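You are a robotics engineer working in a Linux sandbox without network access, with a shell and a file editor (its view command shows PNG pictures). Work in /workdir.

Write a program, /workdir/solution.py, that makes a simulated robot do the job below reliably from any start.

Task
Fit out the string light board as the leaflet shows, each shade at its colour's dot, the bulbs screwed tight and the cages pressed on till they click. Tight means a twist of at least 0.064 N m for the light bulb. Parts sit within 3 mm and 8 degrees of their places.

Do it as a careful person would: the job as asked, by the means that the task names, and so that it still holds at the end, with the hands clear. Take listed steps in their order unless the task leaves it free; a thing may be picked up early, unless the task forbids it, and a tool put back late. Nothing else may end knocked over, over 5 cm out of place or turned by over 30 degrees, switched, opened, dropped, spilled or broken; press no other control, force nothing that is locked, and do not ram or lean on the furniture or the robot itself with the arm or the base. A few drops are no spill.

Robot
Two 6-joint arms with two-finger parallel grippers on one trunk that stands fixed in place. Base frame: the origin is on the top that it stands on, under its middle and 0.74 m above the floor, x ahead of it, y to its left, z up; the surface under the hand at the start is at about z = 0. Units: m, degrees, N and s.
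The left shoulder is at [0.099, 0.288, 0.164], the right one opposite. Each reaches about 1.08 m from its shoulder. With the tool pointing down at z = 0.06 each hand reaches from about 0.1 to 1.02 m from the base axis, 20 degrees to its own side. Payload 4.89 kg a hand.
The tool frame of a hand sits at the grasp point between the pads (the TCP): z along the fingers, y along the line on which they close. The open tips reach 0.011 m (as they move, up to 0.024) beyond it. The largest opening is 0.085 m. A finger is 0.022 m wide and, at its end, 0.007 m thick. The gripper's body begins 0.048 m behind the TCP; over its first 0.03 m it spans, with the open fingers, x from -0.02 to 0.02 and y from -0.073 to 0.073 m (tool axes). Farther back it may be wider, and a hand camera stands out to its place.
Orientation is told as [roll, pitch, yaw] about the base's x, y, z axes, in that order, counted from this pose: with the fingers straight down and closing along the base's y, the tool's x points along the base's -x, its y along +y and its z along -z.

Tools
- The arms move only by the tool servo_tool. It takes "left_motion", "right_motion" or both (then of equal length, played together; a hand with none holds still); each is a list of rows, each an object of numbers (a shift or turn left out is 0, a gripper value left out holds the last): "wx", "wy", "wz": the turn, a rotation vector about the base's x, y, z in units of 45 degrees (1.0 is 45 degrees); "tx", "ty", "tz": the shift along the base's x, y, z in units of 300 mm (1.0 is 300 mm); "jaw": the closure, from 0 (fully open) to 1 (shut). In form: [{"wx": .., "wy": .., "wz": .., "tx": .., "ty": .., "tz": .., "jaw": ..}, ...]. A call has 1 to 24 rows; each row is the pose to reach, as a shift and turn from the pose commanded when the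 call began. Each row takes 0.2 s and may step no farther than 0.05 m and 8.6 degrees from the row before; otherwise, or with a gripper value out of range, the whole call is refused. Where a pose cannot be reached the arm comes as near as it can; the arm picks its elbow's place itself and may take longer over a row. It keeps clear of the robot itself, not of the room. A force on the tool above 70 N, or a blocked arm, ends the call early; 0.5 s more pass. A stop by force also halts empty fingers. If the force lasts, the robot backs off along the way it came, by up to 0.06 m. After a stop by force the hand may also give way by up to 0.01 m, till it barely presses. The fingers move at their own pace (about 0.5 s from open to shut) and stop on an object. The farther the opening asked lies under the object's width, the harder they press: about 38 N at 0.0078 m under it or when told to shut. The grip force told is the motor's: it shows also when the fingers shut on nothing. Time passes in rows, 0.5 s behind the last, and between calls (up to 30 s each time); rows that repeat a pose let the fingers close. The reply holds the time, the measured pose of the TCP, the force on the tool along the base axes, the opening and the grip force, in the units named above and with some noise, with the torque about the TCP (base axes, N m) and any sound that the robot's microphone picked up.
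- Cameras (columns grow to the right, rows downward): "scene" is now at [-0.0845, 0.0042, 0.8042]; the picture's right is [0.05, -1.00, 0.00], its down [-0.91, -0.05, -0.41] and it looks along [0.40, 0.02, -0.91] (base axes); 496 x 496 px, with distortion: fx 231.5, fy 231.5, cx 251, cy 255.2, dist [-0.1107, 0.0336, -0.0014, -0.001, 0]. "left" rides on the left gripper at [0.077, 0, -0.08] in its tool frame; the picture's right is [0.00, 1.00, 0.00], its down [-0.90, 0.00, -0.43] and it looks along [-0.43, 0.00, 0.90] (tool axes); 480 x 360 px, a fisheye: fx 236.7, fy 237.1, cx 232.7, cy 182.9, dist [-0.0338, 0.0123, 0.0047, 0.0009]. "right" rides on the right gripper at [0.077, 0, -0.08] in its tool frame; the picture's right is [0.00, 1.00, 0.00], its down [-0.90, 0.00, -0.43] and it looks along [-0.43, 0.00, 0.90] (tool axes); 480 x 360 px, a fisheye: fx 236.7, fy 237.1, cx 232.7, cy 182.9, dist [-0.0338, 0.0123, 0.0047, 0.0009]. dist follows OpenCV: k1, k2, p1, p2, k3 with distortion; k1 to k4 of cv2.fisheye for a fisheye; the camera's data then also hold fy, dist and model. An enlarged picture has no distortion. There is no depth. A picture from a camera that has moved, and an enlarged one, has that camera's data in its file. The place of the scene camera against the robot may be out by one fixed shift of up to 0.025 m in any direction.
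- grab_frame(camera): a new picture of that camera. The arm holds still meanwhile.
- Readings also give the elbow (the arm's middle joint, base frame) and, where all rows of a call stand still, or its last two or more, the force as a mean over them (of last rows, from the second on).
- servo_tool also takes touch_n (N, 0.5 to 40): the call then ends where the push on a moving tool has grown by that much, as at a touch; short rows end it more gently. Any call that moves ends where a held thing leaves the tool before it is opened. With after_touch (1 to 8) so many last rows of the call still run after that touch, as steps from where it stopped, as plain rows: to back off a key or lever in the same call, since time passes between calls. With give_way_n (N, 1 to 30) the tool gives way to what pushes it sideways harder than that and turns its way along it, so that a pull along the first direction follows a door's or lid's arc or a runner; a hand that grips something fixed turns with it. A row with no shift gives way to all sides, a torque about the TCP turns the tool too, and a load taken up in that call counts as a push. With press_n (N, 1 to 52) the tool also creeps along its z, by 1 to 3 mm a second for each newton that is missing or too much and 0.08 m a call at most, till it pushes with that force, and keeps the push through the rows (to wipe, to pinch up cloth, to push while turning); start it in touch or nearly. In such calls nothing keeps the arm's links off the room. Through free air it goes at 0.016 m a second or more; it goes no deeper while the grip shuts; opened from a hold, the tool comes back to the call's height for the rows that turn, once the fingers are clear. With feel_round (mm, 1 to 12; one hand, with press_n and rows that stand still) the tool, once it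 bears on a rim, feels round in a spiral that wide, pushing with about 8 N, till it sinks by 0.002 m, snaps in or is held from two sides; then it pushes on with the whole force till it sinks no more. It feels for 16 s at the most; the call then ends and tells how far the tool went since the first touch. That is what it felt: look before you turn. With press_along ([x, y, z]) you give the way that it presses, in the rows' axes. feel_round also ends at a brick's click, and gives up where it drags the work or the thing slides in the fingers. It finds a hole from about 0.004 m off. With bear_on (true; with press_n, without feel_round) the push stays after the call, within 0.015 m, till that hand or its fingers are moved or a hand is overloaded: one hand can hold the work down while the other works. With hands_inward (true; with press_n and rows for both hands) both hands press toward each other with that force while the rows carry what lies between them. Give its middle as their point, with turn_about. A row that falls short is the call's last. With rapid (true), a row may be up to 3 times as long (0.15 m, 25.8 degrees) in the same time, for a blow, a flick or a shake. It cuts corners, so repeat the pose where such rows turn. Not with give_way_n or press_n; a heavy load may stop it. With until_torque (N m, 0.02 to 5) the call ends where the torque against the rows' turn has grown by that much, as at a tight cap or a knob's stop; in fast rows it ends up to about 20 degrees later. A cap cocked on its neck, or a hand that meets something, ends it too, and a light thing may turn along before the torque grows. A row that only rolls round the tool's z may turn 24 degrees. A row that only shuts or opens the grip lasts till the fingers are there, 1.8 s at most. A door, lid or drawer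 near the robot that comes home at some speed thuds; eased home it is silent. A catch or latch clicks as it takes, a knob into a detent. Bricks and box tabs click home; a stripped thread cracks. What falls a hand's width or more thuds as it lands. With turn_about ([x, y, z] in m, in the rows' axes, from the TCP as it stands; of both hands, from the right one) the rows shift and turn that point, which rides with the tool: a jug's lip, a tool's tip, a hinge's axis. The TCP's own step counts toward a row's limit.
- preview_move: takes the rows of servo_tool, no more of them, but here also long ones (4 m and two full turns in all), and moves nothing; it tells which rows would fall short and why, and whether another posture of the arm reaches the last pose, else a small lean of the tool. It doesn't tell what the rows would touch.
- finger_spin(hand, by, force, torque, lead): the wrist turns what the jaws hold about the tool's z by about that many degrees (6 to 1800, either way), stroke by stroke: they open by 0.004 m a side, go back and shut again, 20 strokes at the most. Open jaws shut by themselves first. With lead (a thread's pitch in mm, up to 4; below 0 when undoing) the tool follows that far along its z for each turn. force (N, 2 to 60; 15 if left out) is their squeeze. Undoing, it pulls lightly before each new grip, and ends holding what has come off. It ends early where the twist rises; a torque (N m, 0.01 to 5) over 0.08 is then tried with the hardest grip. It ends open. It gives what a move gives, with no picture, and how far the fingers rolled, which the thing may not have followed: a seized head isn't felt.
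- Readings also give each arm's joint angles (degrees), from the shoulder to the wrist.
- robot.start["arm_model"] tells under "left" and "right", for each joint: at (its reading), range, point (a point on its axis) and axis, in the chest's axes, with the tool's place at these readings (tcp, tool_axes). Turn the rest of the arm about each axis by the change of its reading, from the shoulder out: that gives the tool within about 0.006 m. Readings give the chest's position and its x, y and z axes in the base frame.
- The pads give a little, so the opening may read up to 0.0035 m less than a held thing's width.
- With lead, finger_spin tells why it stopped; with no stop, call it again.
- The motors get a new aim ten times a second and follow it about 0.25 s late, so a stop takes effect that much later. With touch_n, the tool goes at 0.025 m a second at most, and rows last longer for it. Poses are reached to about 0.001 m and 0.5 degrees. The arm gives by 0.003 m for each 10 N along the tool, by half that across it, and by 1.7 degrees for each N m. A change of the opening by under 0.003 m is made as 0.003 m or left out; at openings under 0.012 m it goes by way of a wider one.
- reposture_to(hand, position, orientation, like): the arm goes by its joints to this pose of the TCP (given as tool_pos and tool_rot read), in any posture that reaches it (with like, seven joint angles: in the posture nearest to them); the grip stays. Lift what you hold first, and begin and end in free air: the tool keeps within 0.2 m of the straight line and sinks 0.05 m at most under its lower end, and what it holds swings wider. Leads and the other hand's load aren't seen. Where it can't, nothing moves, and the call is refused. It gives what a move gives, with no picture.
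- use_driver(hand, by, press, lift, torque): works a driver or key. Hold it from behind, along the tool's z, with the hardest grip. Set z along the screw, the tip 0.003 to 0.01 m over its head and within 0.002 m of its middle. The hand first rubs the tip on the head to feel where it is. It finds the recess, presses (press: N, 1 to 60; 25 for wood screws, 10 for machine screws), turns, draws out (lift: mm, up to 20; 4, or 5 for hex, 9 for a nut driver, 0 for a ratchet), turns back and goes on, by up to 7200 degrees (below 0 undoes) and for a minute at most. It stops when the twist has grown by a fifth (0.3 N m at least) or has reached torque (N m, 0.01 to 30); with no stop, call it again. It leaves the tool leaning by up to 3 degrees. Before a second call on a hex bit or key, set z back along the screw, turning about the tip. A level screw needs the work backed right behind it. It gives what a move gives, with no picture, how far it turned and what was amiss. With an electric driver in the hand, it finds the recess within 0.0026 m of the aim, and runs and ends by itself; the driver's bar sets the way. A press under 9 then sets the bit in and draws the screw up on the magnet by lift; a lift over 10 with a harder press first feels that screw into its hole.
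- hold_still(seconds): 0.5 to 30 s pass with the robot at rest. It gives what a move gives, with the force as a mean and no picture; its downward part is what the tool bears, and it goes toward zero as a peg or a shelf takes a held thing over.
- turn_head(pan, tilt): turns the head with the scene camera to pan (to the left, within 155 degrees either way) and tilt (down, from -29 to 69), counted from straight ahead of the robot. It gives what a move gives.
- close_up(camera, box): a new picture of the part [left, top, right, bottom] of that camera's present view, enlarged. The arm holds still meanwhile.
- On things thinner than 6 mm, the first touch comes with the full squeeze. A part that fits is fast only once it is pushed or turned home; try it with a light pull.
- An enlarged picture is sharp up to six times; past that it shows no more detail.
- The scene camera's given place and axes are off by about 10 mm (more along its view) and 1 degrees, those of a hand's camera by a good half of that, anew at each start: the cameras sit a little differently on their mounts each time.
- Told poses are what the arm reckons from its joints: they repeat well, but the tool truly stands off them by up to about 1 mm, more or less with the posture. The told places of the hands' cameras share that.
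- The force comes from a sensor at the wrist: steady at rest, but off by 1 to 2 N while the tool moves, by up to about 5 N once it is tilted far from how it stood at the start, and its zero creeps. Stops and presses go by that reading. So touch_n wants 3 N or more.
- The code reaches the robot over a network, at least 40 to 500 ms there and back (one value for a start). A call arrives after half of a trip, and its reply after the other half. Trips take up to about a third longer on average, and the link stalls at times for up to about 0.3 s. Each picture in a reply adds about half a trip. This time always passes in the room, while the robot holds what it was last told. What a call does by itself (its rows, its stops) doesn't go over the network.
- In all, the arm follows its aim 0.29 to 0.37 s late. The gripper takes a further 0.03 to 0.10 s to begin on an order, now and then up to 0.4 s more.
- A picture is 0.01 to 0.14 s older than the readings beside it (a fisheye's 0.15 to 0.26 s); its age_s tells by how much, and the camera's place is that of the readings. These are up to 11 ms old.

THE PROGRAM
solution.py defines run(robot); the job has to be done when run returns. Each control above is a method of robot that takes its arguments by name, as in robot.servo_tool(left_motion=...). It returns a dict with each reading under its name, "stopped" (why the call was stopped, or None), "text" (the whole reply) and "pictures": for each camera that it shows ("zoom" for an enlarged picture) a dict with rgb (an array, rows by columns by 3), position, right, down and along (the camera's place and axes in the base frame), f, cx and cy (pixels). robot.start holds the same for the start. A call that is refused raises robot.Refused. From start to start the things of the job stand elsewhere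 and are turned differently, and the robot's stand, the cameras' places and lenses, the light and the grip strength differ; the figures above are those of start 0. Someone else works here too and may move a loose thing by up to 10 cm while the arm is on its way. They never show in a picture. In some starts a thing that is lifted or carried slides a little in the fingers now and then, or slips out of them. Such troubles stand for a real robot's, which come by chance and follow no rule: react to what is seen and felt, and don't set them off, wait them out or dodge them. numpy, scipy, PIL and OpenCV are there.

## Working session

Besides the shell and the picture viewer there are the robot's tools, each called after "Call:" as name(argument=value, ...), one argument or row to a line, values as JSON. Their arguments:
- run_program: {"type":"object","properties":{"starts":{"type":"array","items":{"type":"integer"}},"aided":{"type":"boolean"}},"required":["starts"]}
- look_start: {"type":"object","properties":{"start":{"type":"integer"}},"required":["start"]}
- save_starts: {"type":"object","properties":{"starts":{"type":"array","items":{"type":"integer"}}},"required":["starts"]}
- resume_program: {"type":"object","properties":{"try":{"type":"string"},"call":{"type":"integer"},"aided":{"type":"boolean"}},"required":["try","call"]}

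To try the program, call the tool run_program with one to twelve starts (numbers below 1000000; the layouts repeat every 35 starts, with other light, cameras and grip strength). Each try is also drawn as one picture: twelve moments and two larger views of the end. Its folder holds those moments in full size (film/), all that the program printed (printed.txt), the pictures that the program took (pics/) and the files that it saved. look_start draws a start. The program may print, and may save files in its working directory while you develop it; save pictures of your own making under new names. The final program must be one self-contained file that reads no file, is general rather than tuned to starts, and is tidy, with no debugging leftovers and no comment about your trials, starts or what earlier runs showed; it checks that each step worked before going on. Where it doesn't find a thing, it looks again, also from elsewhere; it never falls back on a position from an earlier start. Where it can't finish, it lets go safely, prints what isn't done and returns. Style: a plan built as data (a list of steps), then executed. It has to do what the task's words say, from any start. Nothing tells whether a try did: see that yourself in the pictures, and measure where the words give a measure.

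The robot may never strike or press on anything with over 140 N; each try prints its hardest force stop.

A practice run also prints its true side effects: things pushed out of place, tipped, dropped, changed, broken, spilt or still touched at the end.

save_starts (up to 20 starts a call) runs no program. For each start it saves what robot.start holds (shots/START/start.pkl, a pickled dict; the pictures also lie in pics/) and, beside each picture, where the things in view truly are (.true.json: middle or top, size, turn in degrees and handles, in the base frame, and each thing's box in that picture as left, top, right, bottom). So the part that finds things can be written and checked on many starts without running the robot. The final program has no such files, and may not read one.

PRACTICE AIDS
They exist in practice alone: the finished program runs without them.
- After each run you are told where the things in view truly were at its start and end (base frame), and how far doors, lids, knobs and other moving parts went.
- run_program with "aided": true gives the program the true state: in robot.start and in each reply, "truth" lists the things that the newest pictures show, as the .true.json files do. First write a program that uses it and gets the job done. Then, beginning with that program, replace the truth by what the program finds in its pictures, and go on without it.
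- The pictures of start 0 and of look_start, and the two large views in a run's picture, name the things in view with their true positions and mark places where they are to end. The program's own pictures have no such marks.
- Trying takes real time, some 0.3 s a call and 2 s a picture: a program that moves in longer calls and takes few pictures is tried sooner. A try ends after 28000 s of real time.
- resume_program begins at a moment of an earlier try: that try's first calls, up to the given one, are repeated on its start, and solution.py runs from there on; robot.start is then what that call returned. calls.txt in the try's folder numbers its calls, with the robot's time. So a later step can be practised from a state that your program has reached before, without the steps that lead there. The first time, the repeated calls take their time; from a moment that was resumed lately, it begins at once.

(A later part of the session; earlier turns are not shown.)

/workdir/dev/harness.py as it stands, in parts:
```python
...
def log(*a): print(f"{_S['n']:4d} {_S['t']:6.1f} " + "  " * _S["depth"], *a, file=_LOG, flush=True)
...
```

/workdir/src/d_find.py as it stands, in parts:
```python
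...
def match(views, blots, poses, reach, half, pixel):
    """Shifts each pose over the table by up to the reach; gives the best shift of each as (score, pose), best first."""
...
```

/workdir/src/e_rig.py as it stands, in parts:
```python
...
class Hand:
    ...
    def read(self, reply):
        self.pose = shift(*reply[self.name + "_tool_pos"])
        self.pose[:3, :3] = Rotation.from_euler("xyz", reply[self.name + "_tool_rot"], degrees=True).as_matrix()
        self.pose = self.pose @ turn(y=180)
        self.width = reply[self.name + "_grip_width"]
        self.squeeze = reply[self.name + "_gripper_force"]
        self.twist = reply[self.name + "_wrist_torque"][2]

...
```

Call:
run_program(
  starts=[12,14,17,19,36,38,39,40],
  aided=true,
)

```text
start 12: the program ran to its end; ended at 1588 s after 789 calls; force stops 0; side effects: none; picture: runs/030_start12/film.png
truly, at the start (base frame, m): light board middle [0.37, -0.07, 0.031], turned -90.0 degrees; sealing ring middle [0.25, 0.049, 0.004], turned -165.0 degrees; red shade middle [0.239, -0.366, 0.009], turned 54.0 degrees; sealing ring middle [0.249, -0.062, 0.004], turned 159.0 degrees; yellow shade middle [0.205, 0.154, 0.009], turned -85.0 degrees; sealing ring middle [0.149, -0.025, 0.004], turned 57.0 degrees; green shade middle [0.154, 0.234, 0.009], turned 99.0 degrees; sealing ring middle [0.272, -0.139, 0.004], turned 143.0 degrees; blue shade middle [0.254, -0.279, 0.009], turned -90.0 degrees; sealing ring middle [0.165, -0.195, 0.004], turned 96.0 degrees; pink shade middle [0.223, 0.321, 0.009], turned -156.0 degrees; light bulb middle [0.461, 0.11, 0.019], turned -114.0 degrees; bulb cage middle [0.483, 0.263, 0.025], turned -30.0 degrees; light bulb middle [0.48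, -0.012, 0.044], turned -90.0 degrees; bulb cage middle [0.362, 0.303, 0.025], turned -27.0 degrees; light bulb middle [0.48, -0.07, 0.044], turned -90.0 degrees
truly, at the end (base frame, m): light board middle [0.363, -0.075, 0.031], turned -90.0 degrees; sealing ring middle [0.363, 0.096, 0.049], turned 0.0 degrees; red shade middle [0.362, 0.095, 0.062], turned 154.0 degrees; sealing ring middle [0.363, 0.016, 0.049], turned 158.0 degrees; yellow shade middle [0.362, 0.017, 0.062], turned -85.0 degrees; sealing ring middle [0.364, -0.139, 0.049], turned 14.0 degrees; green shade middle [0.363, -0.061, 0.062], turned -132.0 degrees; sealing ring middle [0.362, -0.062, 0.049], turned 135.0 degrees; blue shade middle [0.363, -0.139, 0.062], turned -107.0 degrees; pink shade middle [0.364, -0.217, 0.062], turned -176.0 degrees; light bulb middle [0.364, -0.217, 0.08], turned -8.0 degrees; bulb cage middle [0.363, -0.139, 0.095], turned -177.0 degrees; light bulb middle [0.363, 0.017, 0.08], turned -16.0 degrees; bulb cage middle [0.364, -0.217, 0.095], turned -61.0 degrees; light bulb middle [0.363, -0.061, 0.08], turned -91.0 degrees; bulb cage middle [0.362, 0.017, 0.095], turned -100.0 degrees
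put_on: the bulb had to be moved to where it can be taken well
The board is fitted out.
calls 789 t 1588 pics 114 cpu 93

start 14: the program ran to its end; ended at 1523 s after 766 calls; force stops 0; side effects: none; picture: runs/030_start14/film.png
truly, at the start (base frame, m): light board middle [0.32, -0.12, 0.031], turned -90.0 degrees; sealing ring middle [0.22, -0.014, 0.004], turned 140.0 degrees; red shade middle [0.314, -0.566, 0.009], turned -80.0 degrees; sealing ring middle [0.07, -0.142, 0.004], turned -61.0 degrees; yellow shade middle [0.198, 0.079, 0.009], turned 5.0 degrees; sealing ring middle [0.137, -0.17, 0.004], turned -91.0 degrees; green shade middle [0.171, 0.179, 0.009], turned -78.0 degrees; sealing ring middle [0.203, -0.102, 0.004], turned -118.0 degrees; blue shade middle [0.197, -0.321, 0.009], turned -80.0 degrees; sealing ring middle [0.078, -0.224, 0.004], turned 147.0 degrees; pink shade middle [0.068, 0.253, 0.009], turned 47.0 degrees; light bulb middle [0.43, 0.016, 0.044], turned -96.0 degrees; bulb cage middle [0.285, 0.178, 0.025], turned -8.0 degrees; light bulb middle [0.424, -0.042, 0.044], turned -96.0 degrees; bulb cage middle [0.425, 0.298, 0.025], turned -138.0 degrees; light bulb middle [0.418, -0.1, 0.044], turned -96.0 degrees
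truly, at the end (base frame, m): light board middle [0.324, -0.119, 0.031], turned -91.0 degrees; sealing ring middle [0.326, 0.052, 0.049], turned -46.0 degrees; red shade middle [0.326, 0.052, 0.062], turned -80.0 degrees; sealing ring middle [0.325, -0.026, 0.049], turned -64.0 degrees; yellow shade middle [0.325, -0.026, 0.062], turned 5.0 degrees; sealing ring middle [0.324, -0.104, 0.049], turned -90.0 degrees; green shade middle [0.325, -0.104, 0.062], turned -78.0 degrees; sealing ring middle [0.323, -0.184, 0.049], turned -136.0 degrees; blue shade middle [0.323, -0.182, 0.062], turned 99.0 degrees; sealing ring middle [0.322, -0.261, 0.049], turned 117.0 degrees; pink shade middle [0.322, -0.261, 0.062], turned 112.0 degrees; light bulb middle [0.326, 0.051, 0.08], turned -154.0 degrees; bulb cage middle [0.325, -0.104, 0.095], turned 152.0 degrees; light bulb middle [0.325, -0.027, 0.08], turned -152.0 degrees; bulb cage middle [0.323, -0.182, 0.095], turned 2.0 degrees; light bulb middle [0.323, -0.183, 0.08], turned -95.0 degrees
put_on: the fingers didn't find the ring
put_on: the ring is not where it was seen
The board is fitted out.
calls 766 t 1523 pics 126 cpu 114

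start 17: the program ran to its end; ended at 1694 s after 759 calls; force stops 0; side effects: none; picture: runs/030_start17/film.png
truly, at the start (base frame, m): light board middle [0.356, -0.058, 0.031], turned -88.0 degrees; sealing ring middle [0.167, 0.137, 0.004], turned 71.0 degrees; red shade middle [0.08, -0.235, 0.009], turned -39.0 degrees; sealing ring middle [0.254, 0.001, 0.004], turned -22.0 degrees; yellow shade middle [0.265, 0.135, 0.009], turned -90.0 degrees; sealing ring middle [0.26, -0.19, 0.004], turned -94.0 degrees; green shade middle [0.234, 0.232, 0.009], turned 76.0 degrees; sealing ring middle [0.238, -0.127, 0.004], turned -75.0 degrees; blue shade middle [0.231, -0.303, 0.009], turned -1.0 degrees; sealing ring middle [0.079, -0.127, 0.004], turned -3.0 degrees; pink shade middle [0.172, 0.331, 0.009], turned -73.0 degrees; light bulb middle [0.475, 0.101, 0.018], turned 82.0 degrees; bulb cage middle [0.395, 0.28, 0.038], turned -68.0 degrees; light bulb middle [0.48, -0.012, 0.044], turned -90.0 degrees; bulb cage middle [0.286, 0.32, 0.025], turned -45.0 degrees; light bulb middle [0.48, -0.07, 0.044], turned -90.0 degrees
truly, at the end (base frame, m): light board middle [0.361, -0.054, 0.031], turned -88.0 degrees; sealing ring middle [0.363, -0.118, 0.049], turned 70.0 degrees; red shade middle [0.356, 0.116, 0.062], turned -69.0 degrees; sealing ring middle [0.358, 0.117, 0.049], turned 136.0 degrees; yellow shade middle [0.359, 0.038, 0.062], turned -90.0 degrees; sealing ring middle [0.365, -0.197, 0.049], turned -88.0 degrees; green shade middle [0.361, -0.04, 0.062], turned 147.0 degrees; sealing ring middle [0.361, -0.04, 0.049], turned -24.0 degrees; blue shade middle [0.363, -0.118, 0.062], turned -72.0 degrees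; sealing ring middle [0.359, 0.037, 0.049], turned 4.0 degrees; pink shade middle [0.365, -0.196, 0.062], turned -34.0 degrees; light bulb middle [0.363, -0.118, 0.08], turned -36.0 degrees; bulb cage middle [0.356, 0.116, 0.095], turned -69.0 degrees; light bulb middle [0.357, 0.116, 0.08], turned -17.0 degrees; bulb cage middle [0.365, -0.196, 0.095], turned -168.0 degrees; light bulb middle [0.361, -0.04, 0.08], turned -85.0 degrees
put_on: the fingers didn't find the bulb
put_on: the bulb had to be moved to where it can be taken well
The board is fitted out.
calls 759 t 1694 pics 114 cpu 59

start 19: the program ran to its end; ended at 1351 s after 742 calls; force stops 0; side effects: none; picture: runs/030_start19/film.png
truly, at the start (base frame, m): light board middle [0.37, -0.07, 0.031], turned -90.0 degrees; sealing ring middle [0.256, 0.132, 0.004], turned -86.0 degrees; red shade middle [0.24, -0.345, 0.009], turned -122.0 degrees; sealing ring middle [0.273, 0.022, 0.004], turned 110.0 degrees; yellow shade middle [0.145, 0.127, 0.009], turned -166.0 degrees; sealing ring middle [0.262, -0.09, 0.004], turned 109.0 degrees; green shade middle [0.314, 0.231, 0.009], turned 107.0 degrees; sealing ring middle [0.127, -0.153, 0.004], turned 88.0 degrees; blue shade middle [0.147, -0.245, 0.009], turned -152.0 degrees; sealing ring middle [0.286, -0.233, 0.004], turned -170.0 degrees; pink shade middle [0.212, 0.325, 0.009], turned -114.0 degrees; light bulb middle [0.472, 0.013, 0.044], turned -86.0 degrees; bulb cage middle [0.413, 0.265, 0.038], turned -87.0 degrees; light bulb middle [0.476, -0.045, 0.044], turned -86.0 degrees; bulb cage middle [0.308, 0.337, 0.025], turned -13.0 degrees; light bulb middle [0.48, -0.103, 0.044], turned -86.0 degrees
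truly, at the end (base frame, m): light board middle [0.374, -0.068, 0.031], turned -90.0 degrees; sealing ring middle [0.374, 0.023, 0.049], turned -91.0 degrees; red shade middle [0.375, 0.102, 0.062], turned -104.0 degrees; sealing ring middle [0.375, 0.101, 0.049], turned -86.0 degrees; yellow shade middle [0.374, 0.024, 0.062], turned -166.0 degrees; sealing ring middle [0.375, -0.054, 0.049], turned 102.0 degrees; green shade middle [0.375, -0.054, 0.062], turned 97.0 degrees; sealing ring middle [0.374, -0.132, 0.049], turned 89.0 degrees; blue shade middle [0.375, -0.132, 0.062], turned -151.0 degrees; sealing ring middle [0.374, -0.211, 0.049], turned -180.0 degrees; pink shade middle [0.374, -0.21, 0.062], turned -114.0 degrees; light bulb middle [0.375, 0.102, 0.08], turned -18.0 degrees; bulb cage middle [0.375, 0.102, 0.095], turned -88.0 degrees; light bulb middle [0.374, -0.054, 0.08], turned -20.0 degrees; bulb cage middle [0.374, -0.21, 0.095], turned 0.0 degrees; light bulb middle [0.374, -0.132, 0.08], turned -86.0 degrees
The board is fitted out.
calls 742 t 1351 pics 110 cpu 65

start 36: the program ran to its end; ended at 1615 s after 803 calls; force stops 0; side effects: none; picture: runs/030_start36/film.png
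truly, at the start (base frame, m): light board middle [0.375, -0.157, 0.031], turned -89.0 degrees; sealing ring middle [0.271, -0.066, 0.004], turned -95.0 degrees; red shade middle [0.143, -0.534, 0.009], turned 86.0 degrees; sealing ring middle [0.162, -0.082, 0.004], turned 128.0 degrees; yellow shade middle [0.266, 0.043, 0.009], turned -117.0 degrees; sealing ring middle [0.173, -0.166, 0.004], turned -174.0 degrees; green shade middle [0.223, 0.162, 0.009], turned -87.0 degrees; sealing ring middle [0.242, -0.175, 0.004], turned -169.0 degrees; blue shade middle [0.265, -0.427, 0.009], turned -69.0 degrees; sealing ring middle [0.284, -0.265, 0.004], turned -96.0 degrees; pink shade middle [0.292, 0.293, 0.009], turned -5.0 degrees; light bulb middle [0.491, -0.052, 0.044], turned -89.0 degrees; bulb cage middle [0.342, 0.151, 0.025], turned 140.0 degrees; light bulb middle [0.492, -0.11, 0.044], turned -89.0 degrees; bulb cage middle [0.461, 0.165, 0.025], turned -46.0 degrees; light bulb middle [0.492, -0.168, 0.044], turned -89.0 degrees
truly, at the end (base frame, m): light board middle [0.39, -0.162, 0.031], turned -90.0 degrees; red shade middle [0.389, 0.009, 0.062], turned -12.0 degrees; yellow shade middle [0.39, -0.069, 0.062], turned -118.0 degrees; green shade middle [0.39, -0.148, 0.062], turned -89.0 degrees; blue shade middle [0.391, -0.226, 0.062], turned -72.0 degrees; pink shade middle [0.391, -0.304, 0.062], turned 15.0 degrees; light bulb middle [0.39, -0.07, 0.08], turned -10.0 degrees; bulb cage middle [0.39, -0.069, 0.095], turned -1.0 degrees; light bulb middle [0.39, -0.148, 0.08], turned -156.0 degrees; bulb cage middle [0.39, -0.148, 0.095], turned 152.0 degrees; light bulb middle [0.391, -0.226, 0.08], turned 107.0 degrees; bulb cage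 middle [0.389, 0.009, 0.095], turned -43.0 degrees; light bulb middle [0.389, 0.008, 0.08], turned -19.0 degrees; bulb cage middle [0.391, -0.304, 0.095], turned 164.0 degrees; light bulb middle [0.391, -0.304, 0.08], turned 1.0 degrees; bulb cage middle [0.391, -0.226, 0.095], turned 122.0 degrees
put_on: the bulb doesn't sit on its socket
The board is fitted out.
calls 803 t 1615 pics 130 cpu 65

start 38: the program ran to its end; ended at 1415 s after 757 calls; force stops 0; side effects: none; picture: runs/030_start38/film.png
truly, at the start (base frame, m): light board middle [0.37, -0.12, 0.031], turned -90.0 degrees; sealing ring middle [0.185, -0.032, 0.004], turned -70.0 degrees; red shade middle [0.198, -0.502, 0.009], turned 47.0 degrees; sealing ring middle [0.282, 0.014, 0.004], turned 34.0 degrees; yellow shade middle [0.1, 0.035, 0.009], turned -104.0 degrees; sealing ring middle [0.208, -0.141, 0.004], turned -84.0 degrees; green shade middle [0.26, 0.181, 0.009], turned -79.0 degrees; sealing ring middle [0.127, -0.14, 0.004], turned -153.0 degrees; blue shade middle [0.139, -0.299, 0.009], turned 11.0 degrees; sealing ring middle [0.285, -0.303, 0.004], turned -63.0 degrees; pink shade middle [0.236, 0.301, 0.009], turned 134.0 degrees; light bulb middle [0.458, -0.074, 0.044], turned -84.0 degrees; bulb cage middle [0.373, 0.177, 0.025], turned -124.0 degrees; light bulb middle [0.464, -0.132, 0.044], turned -84.0 degrees; bulb cage middle [0.497, 0.291, 0.025], turned -11.0 degrees; light bulb middle [0.47, -0.189, 0.044], turned -84.0 degrees
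truly, at the end (base frame, m): light board middle [0.385, -0.112, 0.031], turned -91.0 degrees; sealing ring middle [0.386, -0.021, 0.049], turned -93.0 degrees; red shade middle [0.389, 0.058, 0.062], turned 86.0 degrees; sealing ring middle [0.389, 0.058, 0.049], turned -159.0 degrees; yellow shade middle [0.388, -0.02, 0.062], turned -95.0 degrees; sealing ring middle [0.385, -0.099, 0.049], turned -91.0 degrees; green shade middle [0.384, -0.097, 0.062], turned -79.0 degrees; sealing ring middle [0.383, -0.177, 0.049], turned -175.0 degrees; blue shade middle [0.384, -0.176, 0.062], turned 161.0 degrees; sealing ring middle [0.381, -0.253, 0.049], turned -69.0 degrees; pink shade middle [0.383, -0.254, 0.062], turned 133.0 degrees; light bulb middle [0.385, -0.098, 0.08], turned -76.0 degrees; bulb cage middle [0.388, -0.02, 0.095], turned -7.0 degrees; light bulb middle [0.387, -0.02, 0.08], turned -23.0 degrees; bulb cage middle [0.389, 0.058, 0.095], turned 138.0 degrees; light bulb middle [0.383, -0.176, 0.08], turned -83.0 degrees
The board is fitted out.
calls 757 t 1415 pics 113 cpu 103

start 39: the program ran to its end; ended at 1461 s after 741 calls; force stops 0; side effects: none; picture: runs/030_start39/film.png
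truly, at the start (base frame, m): light board middle [0.357, -0.029, 0.031], turned -91.0 degrees; sealing ring middle [0.099, 0.047, 0.004], turned -99.0 degrees; red shade middle [0.188, -0.369, 0.009], turned 14.0 degrees; sealing ring middle [0.17, 0.075, 0.004], turned -164.0 degrees; yellow shade middle [0.207, 0.198, 0.009], turned -153.0 degrees; sealing ring middle [0.272, 0.089, 0.004], turned -106.0 degrees; green shade middle [0.207, 0.325, 0.009], turned 169.0 degrees; sealing ring middle [0.259, 0.007, 0.004], turned 170.0 degrees; blue shade middle [0.228, -0.234, 0.009], turned 171.0 degrees; sealing ring middle [0.258, -0.054, 0.004], turned -167.0 degrees; pink shade middle [0.385, 0.401, 0.009], turned -35.0 degrees; light bulb middle [0.475, 0.152, 0.044], turned -88.0 degrees; bulb cage middle [0.325, 0.279, 0.025], turned 132.0 degrees; light bulb middle [0.477, 0.094, 0.044], turned -88.0 degrees; bulb cage middle [0.548, 0.361, 0.025], turned 133.0 degrees; light bulb middle [0.479, 0.036, 0.044], turned -88.0 degrees
truly, at the end (base frame, m): light board middle [0.358, -0.027, 0.031], turned -90.0 degrees; sealing ring middle [0.358, -0.17, 0.049], turned 23.0 degrees; red shade middle [0.358, 0.142, 0.062], turned 155.0 degrees; sealing ring middle [0.359, 0.065, 0.049], turned -157.0 degrees; yellow shade middle [0.358, 0.065, 0.062], turned -52.0 degrees; sealing ring middle [0.358, 0.142, 0.049], turned 65.0 degrees; green shade middle [0.358, -0.013, 0.062], turned 150.0 degrees; sealing ring middle [0.358, -0.014, 0.049], turned -131.0 degrees; blue shade middle [0.358, -0.092, 0.062], turned 151.0 degrees; sealing ring middle [0.358, -0.091, 0.049], turned -171.0 degrees; pink shade middle [0.358, -0.169, 0.062], turned -135.0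 degrees; light bulb middle [0.358, 0.065, 0.08], turned -17.0 degrees; bulb cage middle [0.358, -0.169, 0.095], turned 179.0 degrees; light bulb middle [0.358, -0.013, 0.08], turned -157.0 degrees; bulb cage middle [0.358, -0.092, 0.095], turned 3.0 degrees; light bulb middle [0.358, -0.091, 0.08], turned -88.0 degrees
The board is fitted out.
calls 741 t 1460 pics 112 cpu 84

start 40: the program ran to its end; ended at 1448 s after 738 calls; force stops 0; side effects: none; picture: runs/030_start40/film.png
truly, at the start (base frame, m): light board middle [0.384, -0.1, 0.031], turned -88.0 degrees; sealing ring middle [0.189, 0.097, 0.004], turned 120.0 degrees; red shade middle [0.295, -0.454, 0.009], turned -126.0 degrees; sealing ring middle [0.115, -0.099, 0.004], turned -109.0 degrees; yellow shade middle [0.273, 0.064, 0.009], turned -50.0 degrees; sealing ring middle [0.288, -0.041, 0.004], turned -7.0 degrees; green shade middle [0.177, 0.26, 0.009], turned 174.0 degrees; sealing ring middle [0.29, -0.14, 0.004], turned 98.0 degrees; blue shade middle [0.145, -0.246, 0.009], turned 44.0 degrees; sealing ring middle [0.178, -0.129, 0.004], turned -83.0 degrees; pink shade middle [0.321, 0.363, 0.009], turned 43.0 degrees; light bulb middle [0.482, 0.099, 0.044], turned -91.0 degrees; bulb cage middle [0.373, 0.239, 0.025], turned -24.0 degrees; light bulb middle [0.481, 0.041, 0.044], turned -91.0 degrees; bulb cage middle [0.444, 0.361, 0.038], turned -108.0 degrees; light bulb middle [0.48, -0.017, 0.044], turned -91.0 degrees
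truly, at the end (base frame, m): light board middle [0.382, -0.1, 0.031], turned -88.0 degrees; sealing ring middle [0.377, 0.07, 0.049], turned -65.0 degrees; red shade middle [0.377, 0.07, 0.062], turned -115.0 degrees; sealing ring middle [0.379, -0.008, 0.049], turned -111.0 degrees; yellow shade middle [0.378, -0.008, 0.062], turned -46.0 degrees; sealing ring middle [0.384, -0.163, 0.049], turned 3.0 degrees; green shade middle [0.381, -0.086, 0.062], turned 173.0 degrees; sealing ring middle [0.381, -0.087, 0.049], turned 97.0 degrees; blue shade middle [0.383, -0.164, 0.062], turned 26.0 degrees; sealing ring middle [0.386, -0.241, 0.049], turned -90.0 degrees; pink shade middle [0.386, -0.242, 0.062], turned 105.0 degrees; light bulb middle [0.386, -0.242, 0.08], turned -91.0 degrees; bulb cage middle [0.381, -0.086, 0.095], turned 148.0 degrees; light bulb middle [0.384, -0.164, 0.08], turned -156.0 degrees; bulb cage middle [0.377, 0.07, 0.095], turned 154.0 degrees; light bulb middle [0.379, -0.008, 0.08], turned -151.0 degrees
put_on: the fingers didn't find the ring
put_on: the ring is not where it was seen
The board is fitted out.
calls 738 t 1448 pics 123 cpu 66
```

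```bash
cd /workdir; cat > tools/stats.py <<'P'
import re,sys,glob,numpy as np
for d in sorted(glob.glob(f'/workdir/runs/{sys.argv[1]}_start*'),key=lambda d:int(d.split('start')[1])):
    L=open(d+'/log.txt').read().split('\n'); step=None; ctx=''
    feel={}; F=0; Fl=''; drift={}; tw=[]; heard={}; hooks=0; slack=[]; last=[]
    for l in L:
        m=re.match(r' *(\d+) +[\d.]+ ( *)(.*)',l)
        if not m: continue
        t=m[3]
        if t.startswith('=== step'): step=int(t.split()[2]); kind='ring' if step<5 else 'shade' if step<10 else ('bulb','tight')[step%2] if step<20 else ('cage','press')[step%2]
        if t.startswith('FEEL'): feel[kind]=feel.get(kind,0)+1
        if t.startswith('seat_ring'): hooks+=1
        if t.startswith('fit board') and step is not None:
            v=re.search(r'moved\(([-\d.]+),([-\d.]+)\)',t); drift[kind]=drift.get(kind,0)+np.array([float(v[1]),float(v[2])])
        f=re.search(r' F\(([-\d.]+),([-\d.]+),([-\d.]+)\)',t)
        if f:
            n=np.linalg.norm([float(x) for x in f.groups()])
            if n>F: F,Fl=n,f'{kind if step is not None else ""}@{m[1]}'
        for w in ('thud','crack','snap','click'):
            if t.startswith('.') and w in t: heard[w]=heard.get(w,0)+1
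        if t.startswith('. still') and step is not None and kind=='tight':
            v=[float(x) for x in re.findall(r'Tz([-\d.]+)',t)]; last.append(v)
        if t.startswith('let_go') and step is not None and kind=='tight' and len(last)>=6:
            a=np.mean(last[-3:],0)-np.mean(last[:3],0); tw.append(round(float(a[np.abs(a).argmax()]),3)); last=[]
    print(d.split('/')[-1][4:],'hooks',hooks,'feel',feel,f'Fmax {F:.0f} {Fl}','tw',tw,heard,'drift',{k:tuple(int(x) for x in np.round(v)) for k,v in drift.items() if np.abs(v).max()>2.5})
P
python3 tools/stats.py 030; grep -n -B22 -A3 "doesn't sit" runs/030_start36/log.txt | cut -c1-170
```

```text
start12 hooks 4 feel {} Fmax 5 tight@361 tw [0.097, 0.1, 0.18, 0.31, 0.213] {'snap': 5} drift {'bulb': (-3, -4), 'tight': (-4, -1)}
start14 hooks 2 feel {} Fmax 5 tight@316 tw [0.103, 0.113, 0.123, 0.097, 0.117] {'snap': 5} drift {'bulb': (3, 2)}
start17 hooks 3 feel {'bulb': 1} Fmax 8 tight@414 tw [0.097, 0.1, 0.12, 0.103, 0.103] {'snap': 5} drift {'bulb': (2, 3), 'tight': (3, 0)}
start19 hooks 3 feel {} Fmax 8 bulb@399 tw [0.107, 0.27, 0.177, 0.273, 0.103] {'snap': 5} drift {'bulb': (3, 2)}
start36 hooks 3 feel {'shade': 1, 'bulb': 1} Fmax 7 tight@409 tw [0.317, 0.11, 0.107, 0.107, 0.11] {'snap': 5} drift {'shade': (2, -4), 'bulb': (7, 2), 'tight': (7, -3)}
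start38 hooks 3 feel {'bulb': 2} Fmax 9 bulb@414 tw [0.183, 0.107, 0.1, 0.11, 0.113] {'snap': 5} drift {'bulb': (6, 9), 'tight': (9, -1)}
start39 hooks 3 feel {} Fmax 6 tight@564 tw [0.233, 0.12, 0.1, 0.193, 0.1] {'snap': 5} drift {}
start40 hooks 3 feel {} Fmax 6 tight@557 tw [0.11, 0.11, 0.263, 0.103, 0.1] {'snap': 5} drift {}
790- 449  857.6        fit bulb sup0.91 at(384.9,-224.4,114.6) tilt0.1 moved(0.1,-0.1,-0.7) err(1.9,-0.4,-0.4) tilt0 yaw-89.0
791- 449  857.6      grasp (-0.1,-0.0,24.6) (-0.000,0.000,-1.000) right corr (4.5,4.2,-8.5)
792- 449  857.6      fit board sup1.00 moved(0.0,0.1) -0.00deg
793- 449  857.6      home_in (385.1,-224.6,133.2)
794- 450  859.1        . R 2r (384.8,-224.1,133.1) (0,0,-0) w36.7 g20.0 F(-0.6,-1.1,-0.1) Tz0.020   
795- 450  859.1    lower 
796- 451  860.8      . R 1r (385.1,-224.9,116.0) (-0,-0,-1) w36.7 g20.5 F(-1.5,-2.0,-0.2) Tz-0.010 {'touch_n': 4} stopped in row 1 (right hand): the force on the tool cha
797- 451  860.8    start_thread 
798- 452  865.7      . R 19r (385.0,-224.6,117.8) (-0,-1,-143) w36.7 g20.5 F(-3.7,-2.2,3.7) Tz0.010 {'until_torque': 0.08}  
799- 452  865.7    let_go 
800- 453  867.7      . R 3r (385.1,-224.8,117.8) (-0,-1,-144) w50.8 g0.0 F(-0.1,-1.1,0.1) Tz-0.010   
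801- 454  869.0      . R 2r (385.7,-224.4,146.4) (0,-0,-144) w50.8 g0.1 F(-0.7,-1.4,-0.2) Tz-0.020   
802- 454  869.0    inspect 
803- 455  874.6      . R 24r (385.9,-224.3,176.9) (0,0,-1) w50.8 g0.1 F(-0.4,-1.2,-0.1) Tz-0.010   
804- 456  875.8      . R 2r (385.9,-224.2,176.9) (0,0,-1) w50.8 g0.1 F(-0.4,-1.2,-0.2) Tz-0.010   
805- 457  875.8      fit board sup0.97 moved(-0.2,-1.7) -0.05deg
806- 457  875.8    sits bulb 3
807- 457  875.8      fit bulb sup0.10 at(386.0,-226.5,81.5) tilt0.1 moved(1.0,-0.2,-3.5) err(1.0,-78.5,1.5) tilt0 yaw-157.0
808- 457  875.8    -> False
809- 457  875.8    perched bulb 3
810- 457  875.8      fit bulb sup0.16 at(385.1,-226.1,105.5) tilt27.7 moved(0.2,0.2,16.9) err(0.1,-78.1,25.5) tilt0 yaw-157.0
811- 457  875.8    -> False
812: 457  875.8    SETBACK the bulb doesn't sit on its socket
813- 457  875.8  recover 
814- 458  878.5    . R 6r (385.8,-224.7,227.2) (0,0,-1) w50.8 g0.0 F(-0.3,-0.9,0.2) Tz-0.010   
815- 458  878.5  put_on bulb 3
```

```bash
cd /workdir && sed -n 815,870p runs/030_start36/log.txt | grep -v "  loose" | cut -c1-150 | head -40; ls runs/030_start36/ov | awk -F_ '$1>=445 && $1<=520' | tr '\n' ' '
```

```text
 458  878.5  put_on bulb 3
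 458  878.5    inspect 
 459  880.1      . R 4r (385.1,-226.4,175.3) (0,-0,-0) w50.8 g0.1 F(-0.7,-1.6,0.3) Tz0.020   
 460  880.1      fit board sup0.98 moved(0.2,-0.0) 0.01deg
 460  880.1    sits bulb 3
 460  880.1      fit bulb sup0.08 at(385.7,-226.4,80.9) tilt0.1 moved(0.5,-0.1,-4.1) err(0.7,-78.4,0.9) tilt0 yaw-157.0
 460  880.1    -> False
 460  880.1    perched bulb 3
 460  880.1      fit bulb sup0.16 at(385.2,-226.3,105.0) tilt30.0 moved(-0.0,0.1,16.4) err(0.2,-78.3,25.0) tilt0 yaw-157.0
 460  880.1    -> False
 460  880.1    fetch 
 460  880.1      survey 
 461  883.8        . R 11r (320.2,-600.1,320.4) (-0,25,-0) w85.1 g0.1 F(-1.5,-1.4,0.8) Tz-0.130   
 463  886.3        . R 7r (419.7,-420.1,339.6) (-0,15,0) w85.1 g0.0 F(-1.3,-1.2,0.8) Tz-0.070   
 465  888.5        . R 6r (519.8,-259.5,359.6) (0,15,0) w85.1 g0.1 F(-0.9,-1.8,0.5) Tz-0.090   
 467  891.0        . R 6r (420.4,-120.4,340.6) (-0,15,-0) w85.1 g0.0 F(-1.1,-1.2,0.8) Tz-0.070   
 469  893.3        . R 6r (280.1,-120.3,279.6) (0,25,0) w85.1 g0.1 F(-1.1,-2.0,1.7) Tz-0.150   
 471  895.8        . R 7r (329.4,-329.8,280.3) (0,30,0) w85.1 g0.1 F(-0.8,-1.8,1.5) Tz-0.170   
 473  899.9        . R 15r (119.9,-849.8,380.0) (-0,-0,-60) w85.1 g0.1 F(-0.4,-1.2,0.1) Tz0.020   
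 474  904.1        . L 17r (320.0,599.5,320.0) (-0,25,-0) w84.8 g0.0 F(-1.4,0.6,-0.9) Tz0.020   
 476  906.6        . L 7r (420.0,420.6,340.0) (-0,15,0) w84.8 g0.0 F(-1.1,0.9,0.2) Tz0.020   
 478  908.9        . L 6r (519.6,259.5,359.8) (0,15,0) w84.8 g0.1 F(-1.0,1.0,0.1) Tz0.020   
 480  911.1        . L 6r (420.2,120.5,339.9) (0,15,0) w84.8 g0.1 F(-0.5,0.4,0.4) Tz0.000   
 482  913.4        . L 6r (280.0,119.6,280.5) (0,25,0) w84.8 g0.0 F(-0.9,0.0,-0.4) Tz0.020   
 484  915.9        . L 7r (330.3,330.5,279.8) (-0,30,0) w84.8 g0.0 F(-1.5,0.4,-0.9) Tz0.030   
 485  915.9      missing [0, 0, 0, 0, 0, 0, 0, 0] clutter 17
 485  915.9      pick left part(198,-277,19) tilt0 gap54.5 open47 cost0.3 cpu0.4
 486  931.3      . R 8r (-159.9,-839.7,380.1) (0,0,-100) w85.1 g0.0 F(-0.1,-1.1,0.0) Tz0.010   
 487  936.3      . L 21r (181.4,-286.6,91.3) (0,0,-150) w46.8 g0.1 F(0.0,0.4,1.0) Tz0.000   
 488  937.5      . L 2r (181.3,-286.5,91.1) (0,0,-150) w46.8 g0.0 F(-0.1,0.4,0.8) Tz0.000   
 488  937.5      sight_part 
 489  937.5        fit bulb sup0.98 at(199.8,-276.4,19.6) tilt89.6 moved(1.8,0.6,1.0) err(-0.2,-1.4,0.6) tilt90 yaw-65.0
 489  937.5        fit bulb sup0.44 at(221.6,-265.5,18.2) tilt91.4 moved(1.6,1.5,-0.4) err(21.6,9.5,-0.8) tilt90 yaw-65.0
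 489  937.5      pick left part(200,-276,19) tilt0 gap56.8 open47 cost0.3 cpu0.1
 490  939.1      . L 1r (181.3,-286.5,91.2) (0,0,-150) w46.8 g0.1 F(0.2,0.3,1.1) Tz0.000   
 490  939.1      close_on 
 491  940.1        . L 1r (183.0,-285.0,91.0) (0,0,-156) w46.8 g0.1 F(-0.7,-0.2,0.7) Tz-0.020   
 492  943.5        . L 2r (182.5,-284.7,25.9) (0,0,-156) w46.8 g0.0 F(-0.3,-0.6,1.4) Tz0.000 {'touch_n': 6}  
 493  945.1        . L 3r (182.5,-284.7,25.8) (0,0,-156) w28.8 g21.1 F(-0.1,-0.6,1.3) Tz0.000   
 494  946.8      . L 4r (182.3,-284.4,70.8) (0,0,-156) w28.8 g20.8 F(-0.3,-0.4,0.3) Tz-0.040   
0449_bulb.jpg 0457_bulb.jpg 0460_bulb.jpg 0489_bulb.jpg 0497_bulb.jpg 0509_bulb.jpg 0517_bulb.jpg 0519_bulb.jpg 
```

```bash
cd /workdir && for k in 17 19; do awk -v k="=== step $k\$" '$0 ~ k {f=1} f' runs/030_start12/log.txt | awk '/=== step/ && NR>1 {exit} {print}' | grep -E "^ *[0-9]+ +[0-9.]+ +\. " | sed -E 's/ +/ /g; s/stopped in row/SR/' | cut -c1-125 | tail -17; echo; done
```

```text
 533 1077.5 . L 1r (366.8,-138.5,103.9) (-0,0,172) w36.0 g17.7 F(0.6,-0.3,0.4) Tz0.090 
 534 1078.8 . still l:Tz0.060 Fz0.4 r:Tz-0.030 Fz-0.5 
 535 1080.0 . still l:Tz-0.020 Fz0.3 r:Tz-0.030 Fz-0.4 
 536 1081.2 . still l:Tz-0.030 Fz0.4 r:Tz-0.030 Fz-0.4 
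 537 1082.3 . L 5r (366.8,-138.5,103.9) (-0,0,171) w36.0 g17.3 F(0.4,0.1,0.4) Tz-0.130 {'until_torque': 0.06} SR 2 (left hand
 538 1083.4 . L 1r (366.8,-138.5,103.9) (-0,0,168) w36.0 g17.4 F(0.7,-0.6,0.4) Tz0.100 
 539 1084.6 . still l:Tz0.030 Fz0.4 r:Tz-0.030 Fz-0.4 
 540 1085.9 . still l:Tz0.020 Fz0.3 r:Tz-0.020 Fz-0.5 
 541 1087.1 . still l:Tz0.020 Fz0.6 r:Tz-0.040 Fz-0.4 
 542 1088.2 . L 1r (366.8,-138.5,103.9) (-0,0,164) w36.0 g16.7 F(0.6,-0.7,0.6) Tz0.390 
 543 1089.4 . still l:Tz0.350 Fz0.5 r:Tz-0.030 Fz-0.5 
 544 1090.7 . still l:Tz0.270 Fz0.6 r:Tz-0.030 Fz-0.4 
 545 1091.9 . still l:Tz0.270 Fz0.6 r:Tz-0.030 Fz-0.2 
 546 1093.5 . L 3r (366.8,-138.6,103.8) (-0,0,163) w50.1 g0.1 F(0.5,-0.7,0.1) Tz-0.010 
 547 1094.8 . L 2r (366.7,-138.7,134.5) (-0,0,163) w50.1 g0.1 F(0.6,-0.3,-0.1) Tz-0.040 
 548 1100.5 . L 24r (366.7,-138.6,164.3) (0,0,-53) w50.1 g0.0 F(0.6,-0.5,-0.1) Tz-0.030 
 549 1103.6 . L 11r (367.1,-138.7,175.1) (-0,0,1) w50.1 g0.2 F(0.4,-0.7,-0.3) Tz-0.030 

 627 1270.3 . still l:Tz-0.020 Fz0.2 r:Tz0.080 Fz0.0 
 628 1271.4 . R 1r (364.1,-217.5,103.8) (0,0,-125) w36.9 g17.9 F(0.4,-1.0,0.0) Tz0.090 
 629 1272.6 . still l:Tz-0.020 Fz0.3 r:Tz0.070 Fz0.3 
 630 1273.9 . still l:Tz-0.020 Fz0.0 r:Tz0.070 Fz0.0 
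 631 1275.1 . still l:Tz-0.020 Fz-0.1 r:Tz0.070 Fz0.3 
 632 1276.2 . R 1r (364.1,-217.4,103.8) (0,0,-129) w36.9 g18.1 F(0.6,-0.8,0.2) Tz0.100 
 633 1277.4 . still l:Tz-0.020 Fz0.2 r:Tz0.080 Fz0.0 
 634 1278.7 . still l:Tz-0.010 Fz0.4 r:Tz0.070 Fz0.1 
 635 1279.9 . still l:Tz-0.020 Fz0.3 r:Tz0.070 Fz0.0 
 636 1281.0 . R 1r (364.2,-217.4,103.8) (0,0,-132) w36.9 g17.4 F(0.7,-0.7,0.1) Tz0.290 
 637 1282.2 . still l:Tz-0.020 Fz0.1 r:Tz0.280 Fz0.3 
 638 1283.4 . still l:Tz-0.010 Fz0.2 r:Tz0.160 Fz0.5 
 639 1284.7 . still l:Tz-0.020 Fz0.0 r:Tz0.170 Fz0.0 
 640 1286.3 . R 3r (364.2,-217.4,103.8) (0,0,-133) w50.7 g0.0 F(0.6,-0.6,0.0) Tz-0.010 
 641 1287.6 . R 2r (364.2,-217.4,134.2) (0,0,-133) w50.7 g0.0 F(1.2,-0.8,-0.1) Tz-0.040 
 642 1293.3 . R 24r (364.3,-216.6,175.5) (0,0,1) w50.7 g0.2 F(1.1,-0.4,0.0) Tz-0.020 
 643 1294.3 . R 1r (364.3,-216.6,175.4) (0,0,1) w50.7 g0.1 F(1.0,-0.2,-0.1) Tz-0.020 
```

```bash
cd /workdir && cat > tools/bulbs.py <<'P'
import re,sys,glob,numpy as np
rows=[]
for d in [d for a in sys.argv[1:] for d in sorted(glob.glob(f'/workdir/runs/{a}_start*'))]:
    L=open(d+'/log.txt').read().split('\n'); cur=None
    for i,l in enumerate(L):
        if 'start_thread' in l:
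            j=max(k for k in range(i) if 'grasp (' in L[k]); g=float(re.search(r'grasp \([-\d.]+,[-\d.]+,([-\d.]+)',L[j])[1])
            k0=max(k for k in range(i) if L[k].rstrip().endswith('lower'))
            P=lambda l:[float(x) for x in re.search(r'r \(([-\d.,]+)\)',l)[1].split(',')]; F=lambda l:re.search(r'F(\([-\d.,]+\))',l)[1]
            home=[L[k] for k in range(j,k0) if 'home_in' in L[k]][-1]; home=np.array([float(x) for x in re.search(r'\(([-\d.,]+)\)',home)[1].split(',')])
            lo=[L[k] for k in range(k0,i) if ' . ' in L[k]]; st=L[i+1]
            fit=[x for x in L[i:i+25] if 'fit bulb' in x][0]; bd=[x for x in L[i:i+25] if 'fit board' in x]
            z=float(re.search(r'at\([-\d.]+,[-\d.]+,([-\d.]+)',fit)[1]); s=re.search(r'sup([\d.]+)',fit)[1]
            rows.append((P(lo[0])[2]-g,f"{d.split('/')[-1]:12s} {l.split()[0]:>4s} g{g:.1f} touch {P(lo[0])[2]-g:.1f} off{(np.array(P(lo[0]))-home)[:2].round(1)} {F(lo[0])} {'feel %.1f'%(P(lo[-1])[2]-g) if len(lo)>1 else ''} turned {P(st)[2]-g:.1f} {F(st)} seen {z} {s} board {re.search(r'moved(\S+)',bd[0])[1] if bd else ''}"))
for _,r in sorted(rows): print(r)
P
python3 tools/bulbs.py 030
```

```text
030_start17   336 g24.7 touch 87.4 off[-0.3 -0.1] (-0.8,-1.3,1.8)  turned 86.5 (-3.7,-3.0,0.6) seen 86.8 1.00 board (0.8,1.7)
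030_start40   361 g25.1 touch 87.4 off[0.1 0.2] (0.6,-1.0,1.1)  turned 86.6 (2.3,3.4,-0.8) seen 87.1 1.00 board (-0.1,0.4)
030_start12   346 g31.2 touch 87.5 off[ 0.2 -0.3] (0.9,0.1,0.6)  turned 86.6 (2.8,-0.6,-0.2) seen 87.3 1.00 board (-1.2,-1.4)
030_start38   413 g25.3 touch 87.5 off[-0.6 -0.2] (-0.1,0.4,2.5)  turned 87.3 (-6.7,-2.3,6.3) seen 86.7 1.00 board (1.5,2.0)
030_start19   398 g24.4 touch 87.6 off[-0.3  0.1] (0.3,0.3,2.6)  turned 87.0 (-6.0,-3.8,3.1) seen 86.9 1.00 board (0.1,0.5)
030_start38   469 g25.3 touch 87.6 off[-0.5  0. ] (-0.8,0.9,2.4)  turned 87.3 (-6.1,2.3,6.1) seen 86.5 1.00 board (1.9,1.3)
030_start14   562 g25.6 touch 87.7 off[0.6 0.1] (1.0,0.1,0.0)  turned 86.6 (-2.3,0.5,0.1) seen 86.9 1.00 board (0.1,-0.2)
030_start36   337 g24.6 touch 87.7 off[0.3 0.2] (-0.6,-1.0,1.1)  turned 86.8 (-1.8,-1.1,-0.3) seen 87.0 1.00 board (2.1,0.9)
030_start36   586 g24.1 touch 87.7 off[-0.3 -0.3] (-0.3,-0.4,1.8)  turned 86.6 (-3.6,-3.0,1.4) seen 87.0 1.00 board (0.6,0.9)
030_start12   589 g25.0 touch 87.8 off[ 0.  -0.6] (0.9,-0.3,1.2)  turned 86.6 (3.0,-4.2,0.3) seen 86.9 1.00 board (-1.1,-0.5)
030_start12   417 g24.6 touch 87.8 off[-0.7 -0.1] (0.6,-0.3,1.1)  turned 87.0 (3.5,0.0,-0.8) seen 87.1 1.00 board (-0.3,-0.6)
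030_start40   473 g24.7 touch 87.9 off[-0.2 -0.2] (0.6,-1.5,0.8)  turned 86.8 (-1.2,-3.9,-0.1) seen 87.3 1.00 board (0.1,-0.0)
030_start14   489 g24.9 touch 87.9 off[-0.2  0.3] (0.2,-0.7,1.3)  turned 86.8 (0.0,-0.9,0.9) seen 86.6 1.00 board (0.2,0.3)
030_start38   539 g23.4 touch 88.0 off[-0.3 -0.4] (0.6,-0.1,1.8)  turned 86.9 (-1.9,-1.6,0.9) seen 87.0 1.00 board (0.5,0.7)
030_start39   281 g25.0 touch 88.0 off[-0.2  0.2] (-1.5,0.6,0.4)  turned 87.1 (-1.9,4.6,0.6) seen 87.3 1.00 board (0.0,-0.2)
030_start40   304 g24.8 touch 88.0 off[-0.6  0. ] (0.8,-1.1,1.3)  turned 87.0 (-1.7,-4.5,0.9) seen 87.2 1.00 board (-0.3,0.1)
030_start40   415 g25.2 touch 88.0 off[-0.2 -0.2] (0.5,-0.8,1.0)  turned 86.8 (-0.2,-1.0,0.9) seen 87.3 1.00 board (-0.1,-0.1)
030_start12   280 g24.4 touch 88.1 off[-0.2  0.2] (1.0,-0.3,1.3)  turned 87.1 (1.7,2.9,-0.5) seen 87.1 0.96 board (-0.6,-1.3)
030_start17   271 g24.7 touch 88.1 off[-0.2  0.2] (0.2,0.0,-0.5)  turned 87.1 (-0.7,-0.5,-1.9) seen 87.0 1.00 board (0.1,0.0)
030_start19   329 g24.7 touch 88.1 off[-0.2  0.1] (-1.5,-1.4,2.0)  turned 87.1 (-4.0,-0.4,1.0) seen 86.6 1.00 board (1.0,0.4)
030_start40   534 g24.5 touch 88.1 off[-0.2  0.1] (0.3,-1.3,1.3)  turned 86.9 (0.8,-1.3,0.0) seen 87.0 1.00 board (-0.4,0.8)
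030_start17   483 g22.9 touch 88.2 off[ 0.  -0.1] (-0.7,-0.1,1.0)  turned 87.0 (-3.0,-4.0,1.5) seen 86.8 1.00 board (1.0,1.0)
030_start39   344 g24.4 touch 88.2 off[-0.1 -0.2] (-1.3,0.6,0.4)  turned 87.2 (-0.7,0.7,-0.1) seen 87.1 1.00 board (-0.2,-0.1)
030_start14   300 g24.5 touch 88.2 off[-0.2  0.3] (0.8,0.2,1.0)  turned 87.2 (0.0,4.9,0.5) seen 87.0 1.00 board (1.2,1.1)
030_start14   422 g24.5 touch 88.2 off[-0.5  0.2] (-0.1,-0.6,1.3)  turned 87.2 (-3.2,-0.2,0.7) seen 86.5 1.00 board (0.4,0.0)
030_start19   472 g24.5 touch 88.2 off[-0.5  0. ] (-0.5,0.0,2.8)  turned 87.3 (-5.3,-3.2,1.8) seen 86.8 1.00 board (0.3,0.2)
030_start39   464 g24.5 touch 88.2 off[0.1 0. ] (-1.3,0.5,1.4)  turned 86.8 (-0.8,0.2,0.2) seen 87.3 1.00 board (0.1,0.1)
030_start12   492 g23.0 touch 88.3 off[-0.3  0. ] (-1.4,0.1,0.0)  turned 87.3 (-3.5,0.0,-0.3) seen 86.8 1.00 board (0.2,0.5)
030_start36   266 g24.8 touch 88.3 off[0.2 0.2] (-0.3,-1.0,1.0)  turned 87.6 (-2.2,-4.5,0.7) seen 87.2 1.00 board (1.4,0.6)
030_start39   403 g24.7 touch 88.3 off[-0.1  0. ] (-1.8,0.7,0.8)  turned 86.9 (-1.1,0.3,0.3) seen 87.1 1.00 board (-0.1,0.2)
030_start14   361 g24.6 touch 88.3 off[-0.4 -0.2] (0.5,0.2,1.1)  turned 87.4 (-2.1,0.8,0.4) seen 86.9 1.00 board (1.1,0.9)
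030_start17   561 g24.1 touch 88.3 off[ 0.2 -0.1] (-0.3,-0.3,-0.3)  turned 87.2 (-0.5,-0.1,-2.1) seen 86.8 1.00 board (-0.0,0.2)
030_start39   540 g24.2 touch 88.4 off[-0.5 -0.2] (-0.2,0.1,0.5)  turned 87.4 (-3.8,-2.7,0.5) seen 85.8 1.00 board (1.2,0.6)
030_start19   550 g25.5 touch 88.5 off[-0.8 -0.1] (-0.6,0.5,1.1)  turned 87.5 (-3.8,0.1,1.1) seen 87.1 1.00 board (0.5,0.8)
030_start36   511 g22.9 touch 88.6 off[-0.2  0.4] (-0.6,0.1,1.4)  turned 87.8 (-5.0,0.5,1.6) seen 86.8 1.00 board (2.8,0.2)
030_start19   264 g24.3 touch 88.7 off[-0.3  0.4] (-0.8,0.3,1.6)  turned 87.6 (-0.8,3.4,1.5) seen 87.0 1.00 board (0.5,0.1)
030_start36   451 g24.6 touch 91.4 off[ 0.  -0.3] (-1.5,-2.0,-0.2)  turned 93.2 (-3.7,-2.2,3.7) seen 81.5 0.10 board (-0.2,-1.7)
030_start17   399 g24.7 touch 92.4 off[0.2 0.3] (-0.6,-1.5,-0.3) feel 87.5 turned 86.4 (-4.4,-5.1,1.7) seen 86.8 1.00 board (0.5,1.4)
030_start38   346 g24.5 touch 93.1 off[-0.3 -0.1] (0.0,0.1,1.1) feel 87.7 turned 87.1 (-3.4,-0.6,1.4) seen 86.5 1.00 board (1.7,3.8)
030_start36   393 g23.8 touch 93.1 off[-0.3 -0.1] (-0.8,-1.0,0.0) feel 88.8 turned 87.9 (-6.2,-3.1,1.7) seen 87.0 1.00 board (0.5,1.3)
030_start38   273 g24.7 touch 93.3 off[ 0.2 -0.4] (0.4,0.0,1.1) feel 88.1 turned 87.1 (-0.8,-3.5,0.3) seen 86.6 1.00 board (1.4,1.0)
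```

```bash
cd /workdir && cat > /tmp/t5.py <<'P'
import re,sys,glob,numpy as np,collections
H=collections.defaultdict(list)
for d in sorted(glob.glob('/workdir/runs/030_start*')):
    L=open(d+'/log.txt').read().split('\n'); R=collections.defaultdict(list); hand=''; ctx=''
    for i,l in enumerate(L):
        m=re.search(r'\. ([LR]) \d+r \(([-\d.,]+)\)',l)
        if m and float(m[2].split(',')[2])<250: hand=m[1]
        m=re.search(r' (sight_load|sits|sight_part|perched|hand_over|line_up) ',l+' ')
        if m: ctx=m[1]
        m=re.search(r'fit (\w+) sup([\d.]+) at\(([-\d.,]+)\) tilt([\d.]+).*err\(([-\d.,]+)\)',l)
        if m and ctx in('sight_load','sits') and m[1] in('bulb','shade') and float(m[4])<3:
            e=np.array([float(x) for x in m[5].split(',')])
            if np.abs(e).max()<5: R[hand,m[1],ctx].append(e)
        if l.rstrip().endswith(' lower'):
            j=max(k for k in range(i) if 'grasp (' in L[k]); g=float(re.search(r'grasp \([-\d.]+,[-\d.]+,([-\d.]+)',L[j])[1])
            kind=re.search(r'fit (\w+)',[x for x in L[:j] if 'fit ' in x and 'board' not in x][-1])[1]
            H[kind].append(round(float(re.search(r'r \([-\d.]+,[-\d.]+,([-\d.]+)',L[i+1])[1])-g,1))
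    print(d[-7:],*[f"{h}{k[:2]}{c[-4:]}({','.join(f'{x:.1f}' for x in np.mean(v,0))})" for (h,k,c),v in sorted(R.items()) if len(v)>1])
for k,v in H.items(): print(k,sorted(v))
P
python3 /tmp/t5.py
```

```text
start12 Lshload(0.7,0.2,0.4) Lshsits(0.6,-0.5,-0.3) Rbuload(-1.4,-0.5,-0.2) Rbusits(-1.4,-0.3,-0.5) Rshload(-1.6,0.3,-0.3) Rshsits(-1.3,-0.1,-0.2)
start14 Lbuload(0.6,0.2,-0.4) Lbusits(0.9,0.1,-0.7) Lshload(1.1,-0.1,0.4) Lshsits(1.1,0.1,0.0) Rbusits(0.1,0.5,-1.0) Rshload(0.7,0.0,-0.1) Rshsits(0.2,-0.0,-0.5)
start17 Lbusits(-0.2,0.0,-0.6) Lshload(0.1,0.2,-0.0) Lshsits(0.0,0.2,-0.3) Rbuload(0.3,0.3,-0.9) Rbusits(0.6,-0.3,-0.8)
start19 Lbusits(0.2,-0.2,-0.5) Lshload(0.0,-0.1,0.6) Lshsits(0.2,0.0,-0.1) Rbuload(0.3,0.3,-0.7) Rbusits(0.2,0.5,-0.8)
start36 Rbuload(1.4,-0.1,-0.5) Rbusits(1.6,-0.3,-0.7) Rshload(1.7,0.3,0.4) Rshsits(1.9,-0.1,-0.4)
start38 Lshload(0.4,-0.3,0.4) Lshsits(0.6,0.0,-0.2) Rbuload(2.8,0.1,-0.9) Rbusits(3.6,0.1,-1.0) Rshload(1.9,0.3,-0.5) Rshsits(2.9,0.6,-0.4)
start39 Lbuload(-0.4,-0.0,-0.5) Lbusits(-0.3,0.0,-0.4) Lshload(0.4,-0.1,-0.7) Lshsits(-0.2,0.1,-0.5) Rshload(1.1,-0.4,0.5) Rshsits(0.7,0.1,-0.4)
start40 Rbuload(-0.4,-0.3,-0.7) Rbusits(-0.5,0.3,-0.5) Rshload(-0.2,-0.2,0.4) Rshsits(-0.4,-0.3,-0.2)
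shade [60.0, 60.4, 60.5, 60.7, 61.0, 61.1, 61.1, 61.2, 61.2, 61.3, 61.3, 61.3, 61.4, 61.4, 61.4, 61.5, 61.5, 61.6, 61.6, 61.6, 61.6, 61.6, 61.7, 61.7, 61.7, 61.7, 61.7, 61.8, 61.8, 61.9, 61.9, 61.9, 62.2, 62.2, 62.3, 62.3, 62.7, 62.8, 63.0, 66.3]
bulb [87.4, 87.4, 87.5, 87.5, 87.6, 87.6, 87.7, 87.7, 87.7, 87.8, 87.8, 87.9, 87.9, 88.0, 88.0, 88.0, 88.0, 88.1, 88.1, 88.1, 88.1, 88.2, 88.2, 88.2, 88.2, 88.2, 88.2, 88.3, 88.3, 88.3, 88.3, 88.3, 88.4, 88.5, 88.6, 88.7, 91.4, 92.4, 93.1, 93.1, 93.3]
cage [95.3, 95.5, 95.6, 95.6, 95.7, 95.7, 95.7, 95.8, 95.8, 95.8, 95.9, 96.0, 96.0, 96.0, 96.0, 96.1, 96.1, 96.1, 96.1, 96.1, 96.2, 96.2, 96.2, 96.2, 96.2, 96.3, 96.3, 96.3, 96.3, 96.4, 96.4, 96.4, 96.4, 96.4, 96.5, 96.5, 96.6, 96.7, 96.7, 97.3]
```

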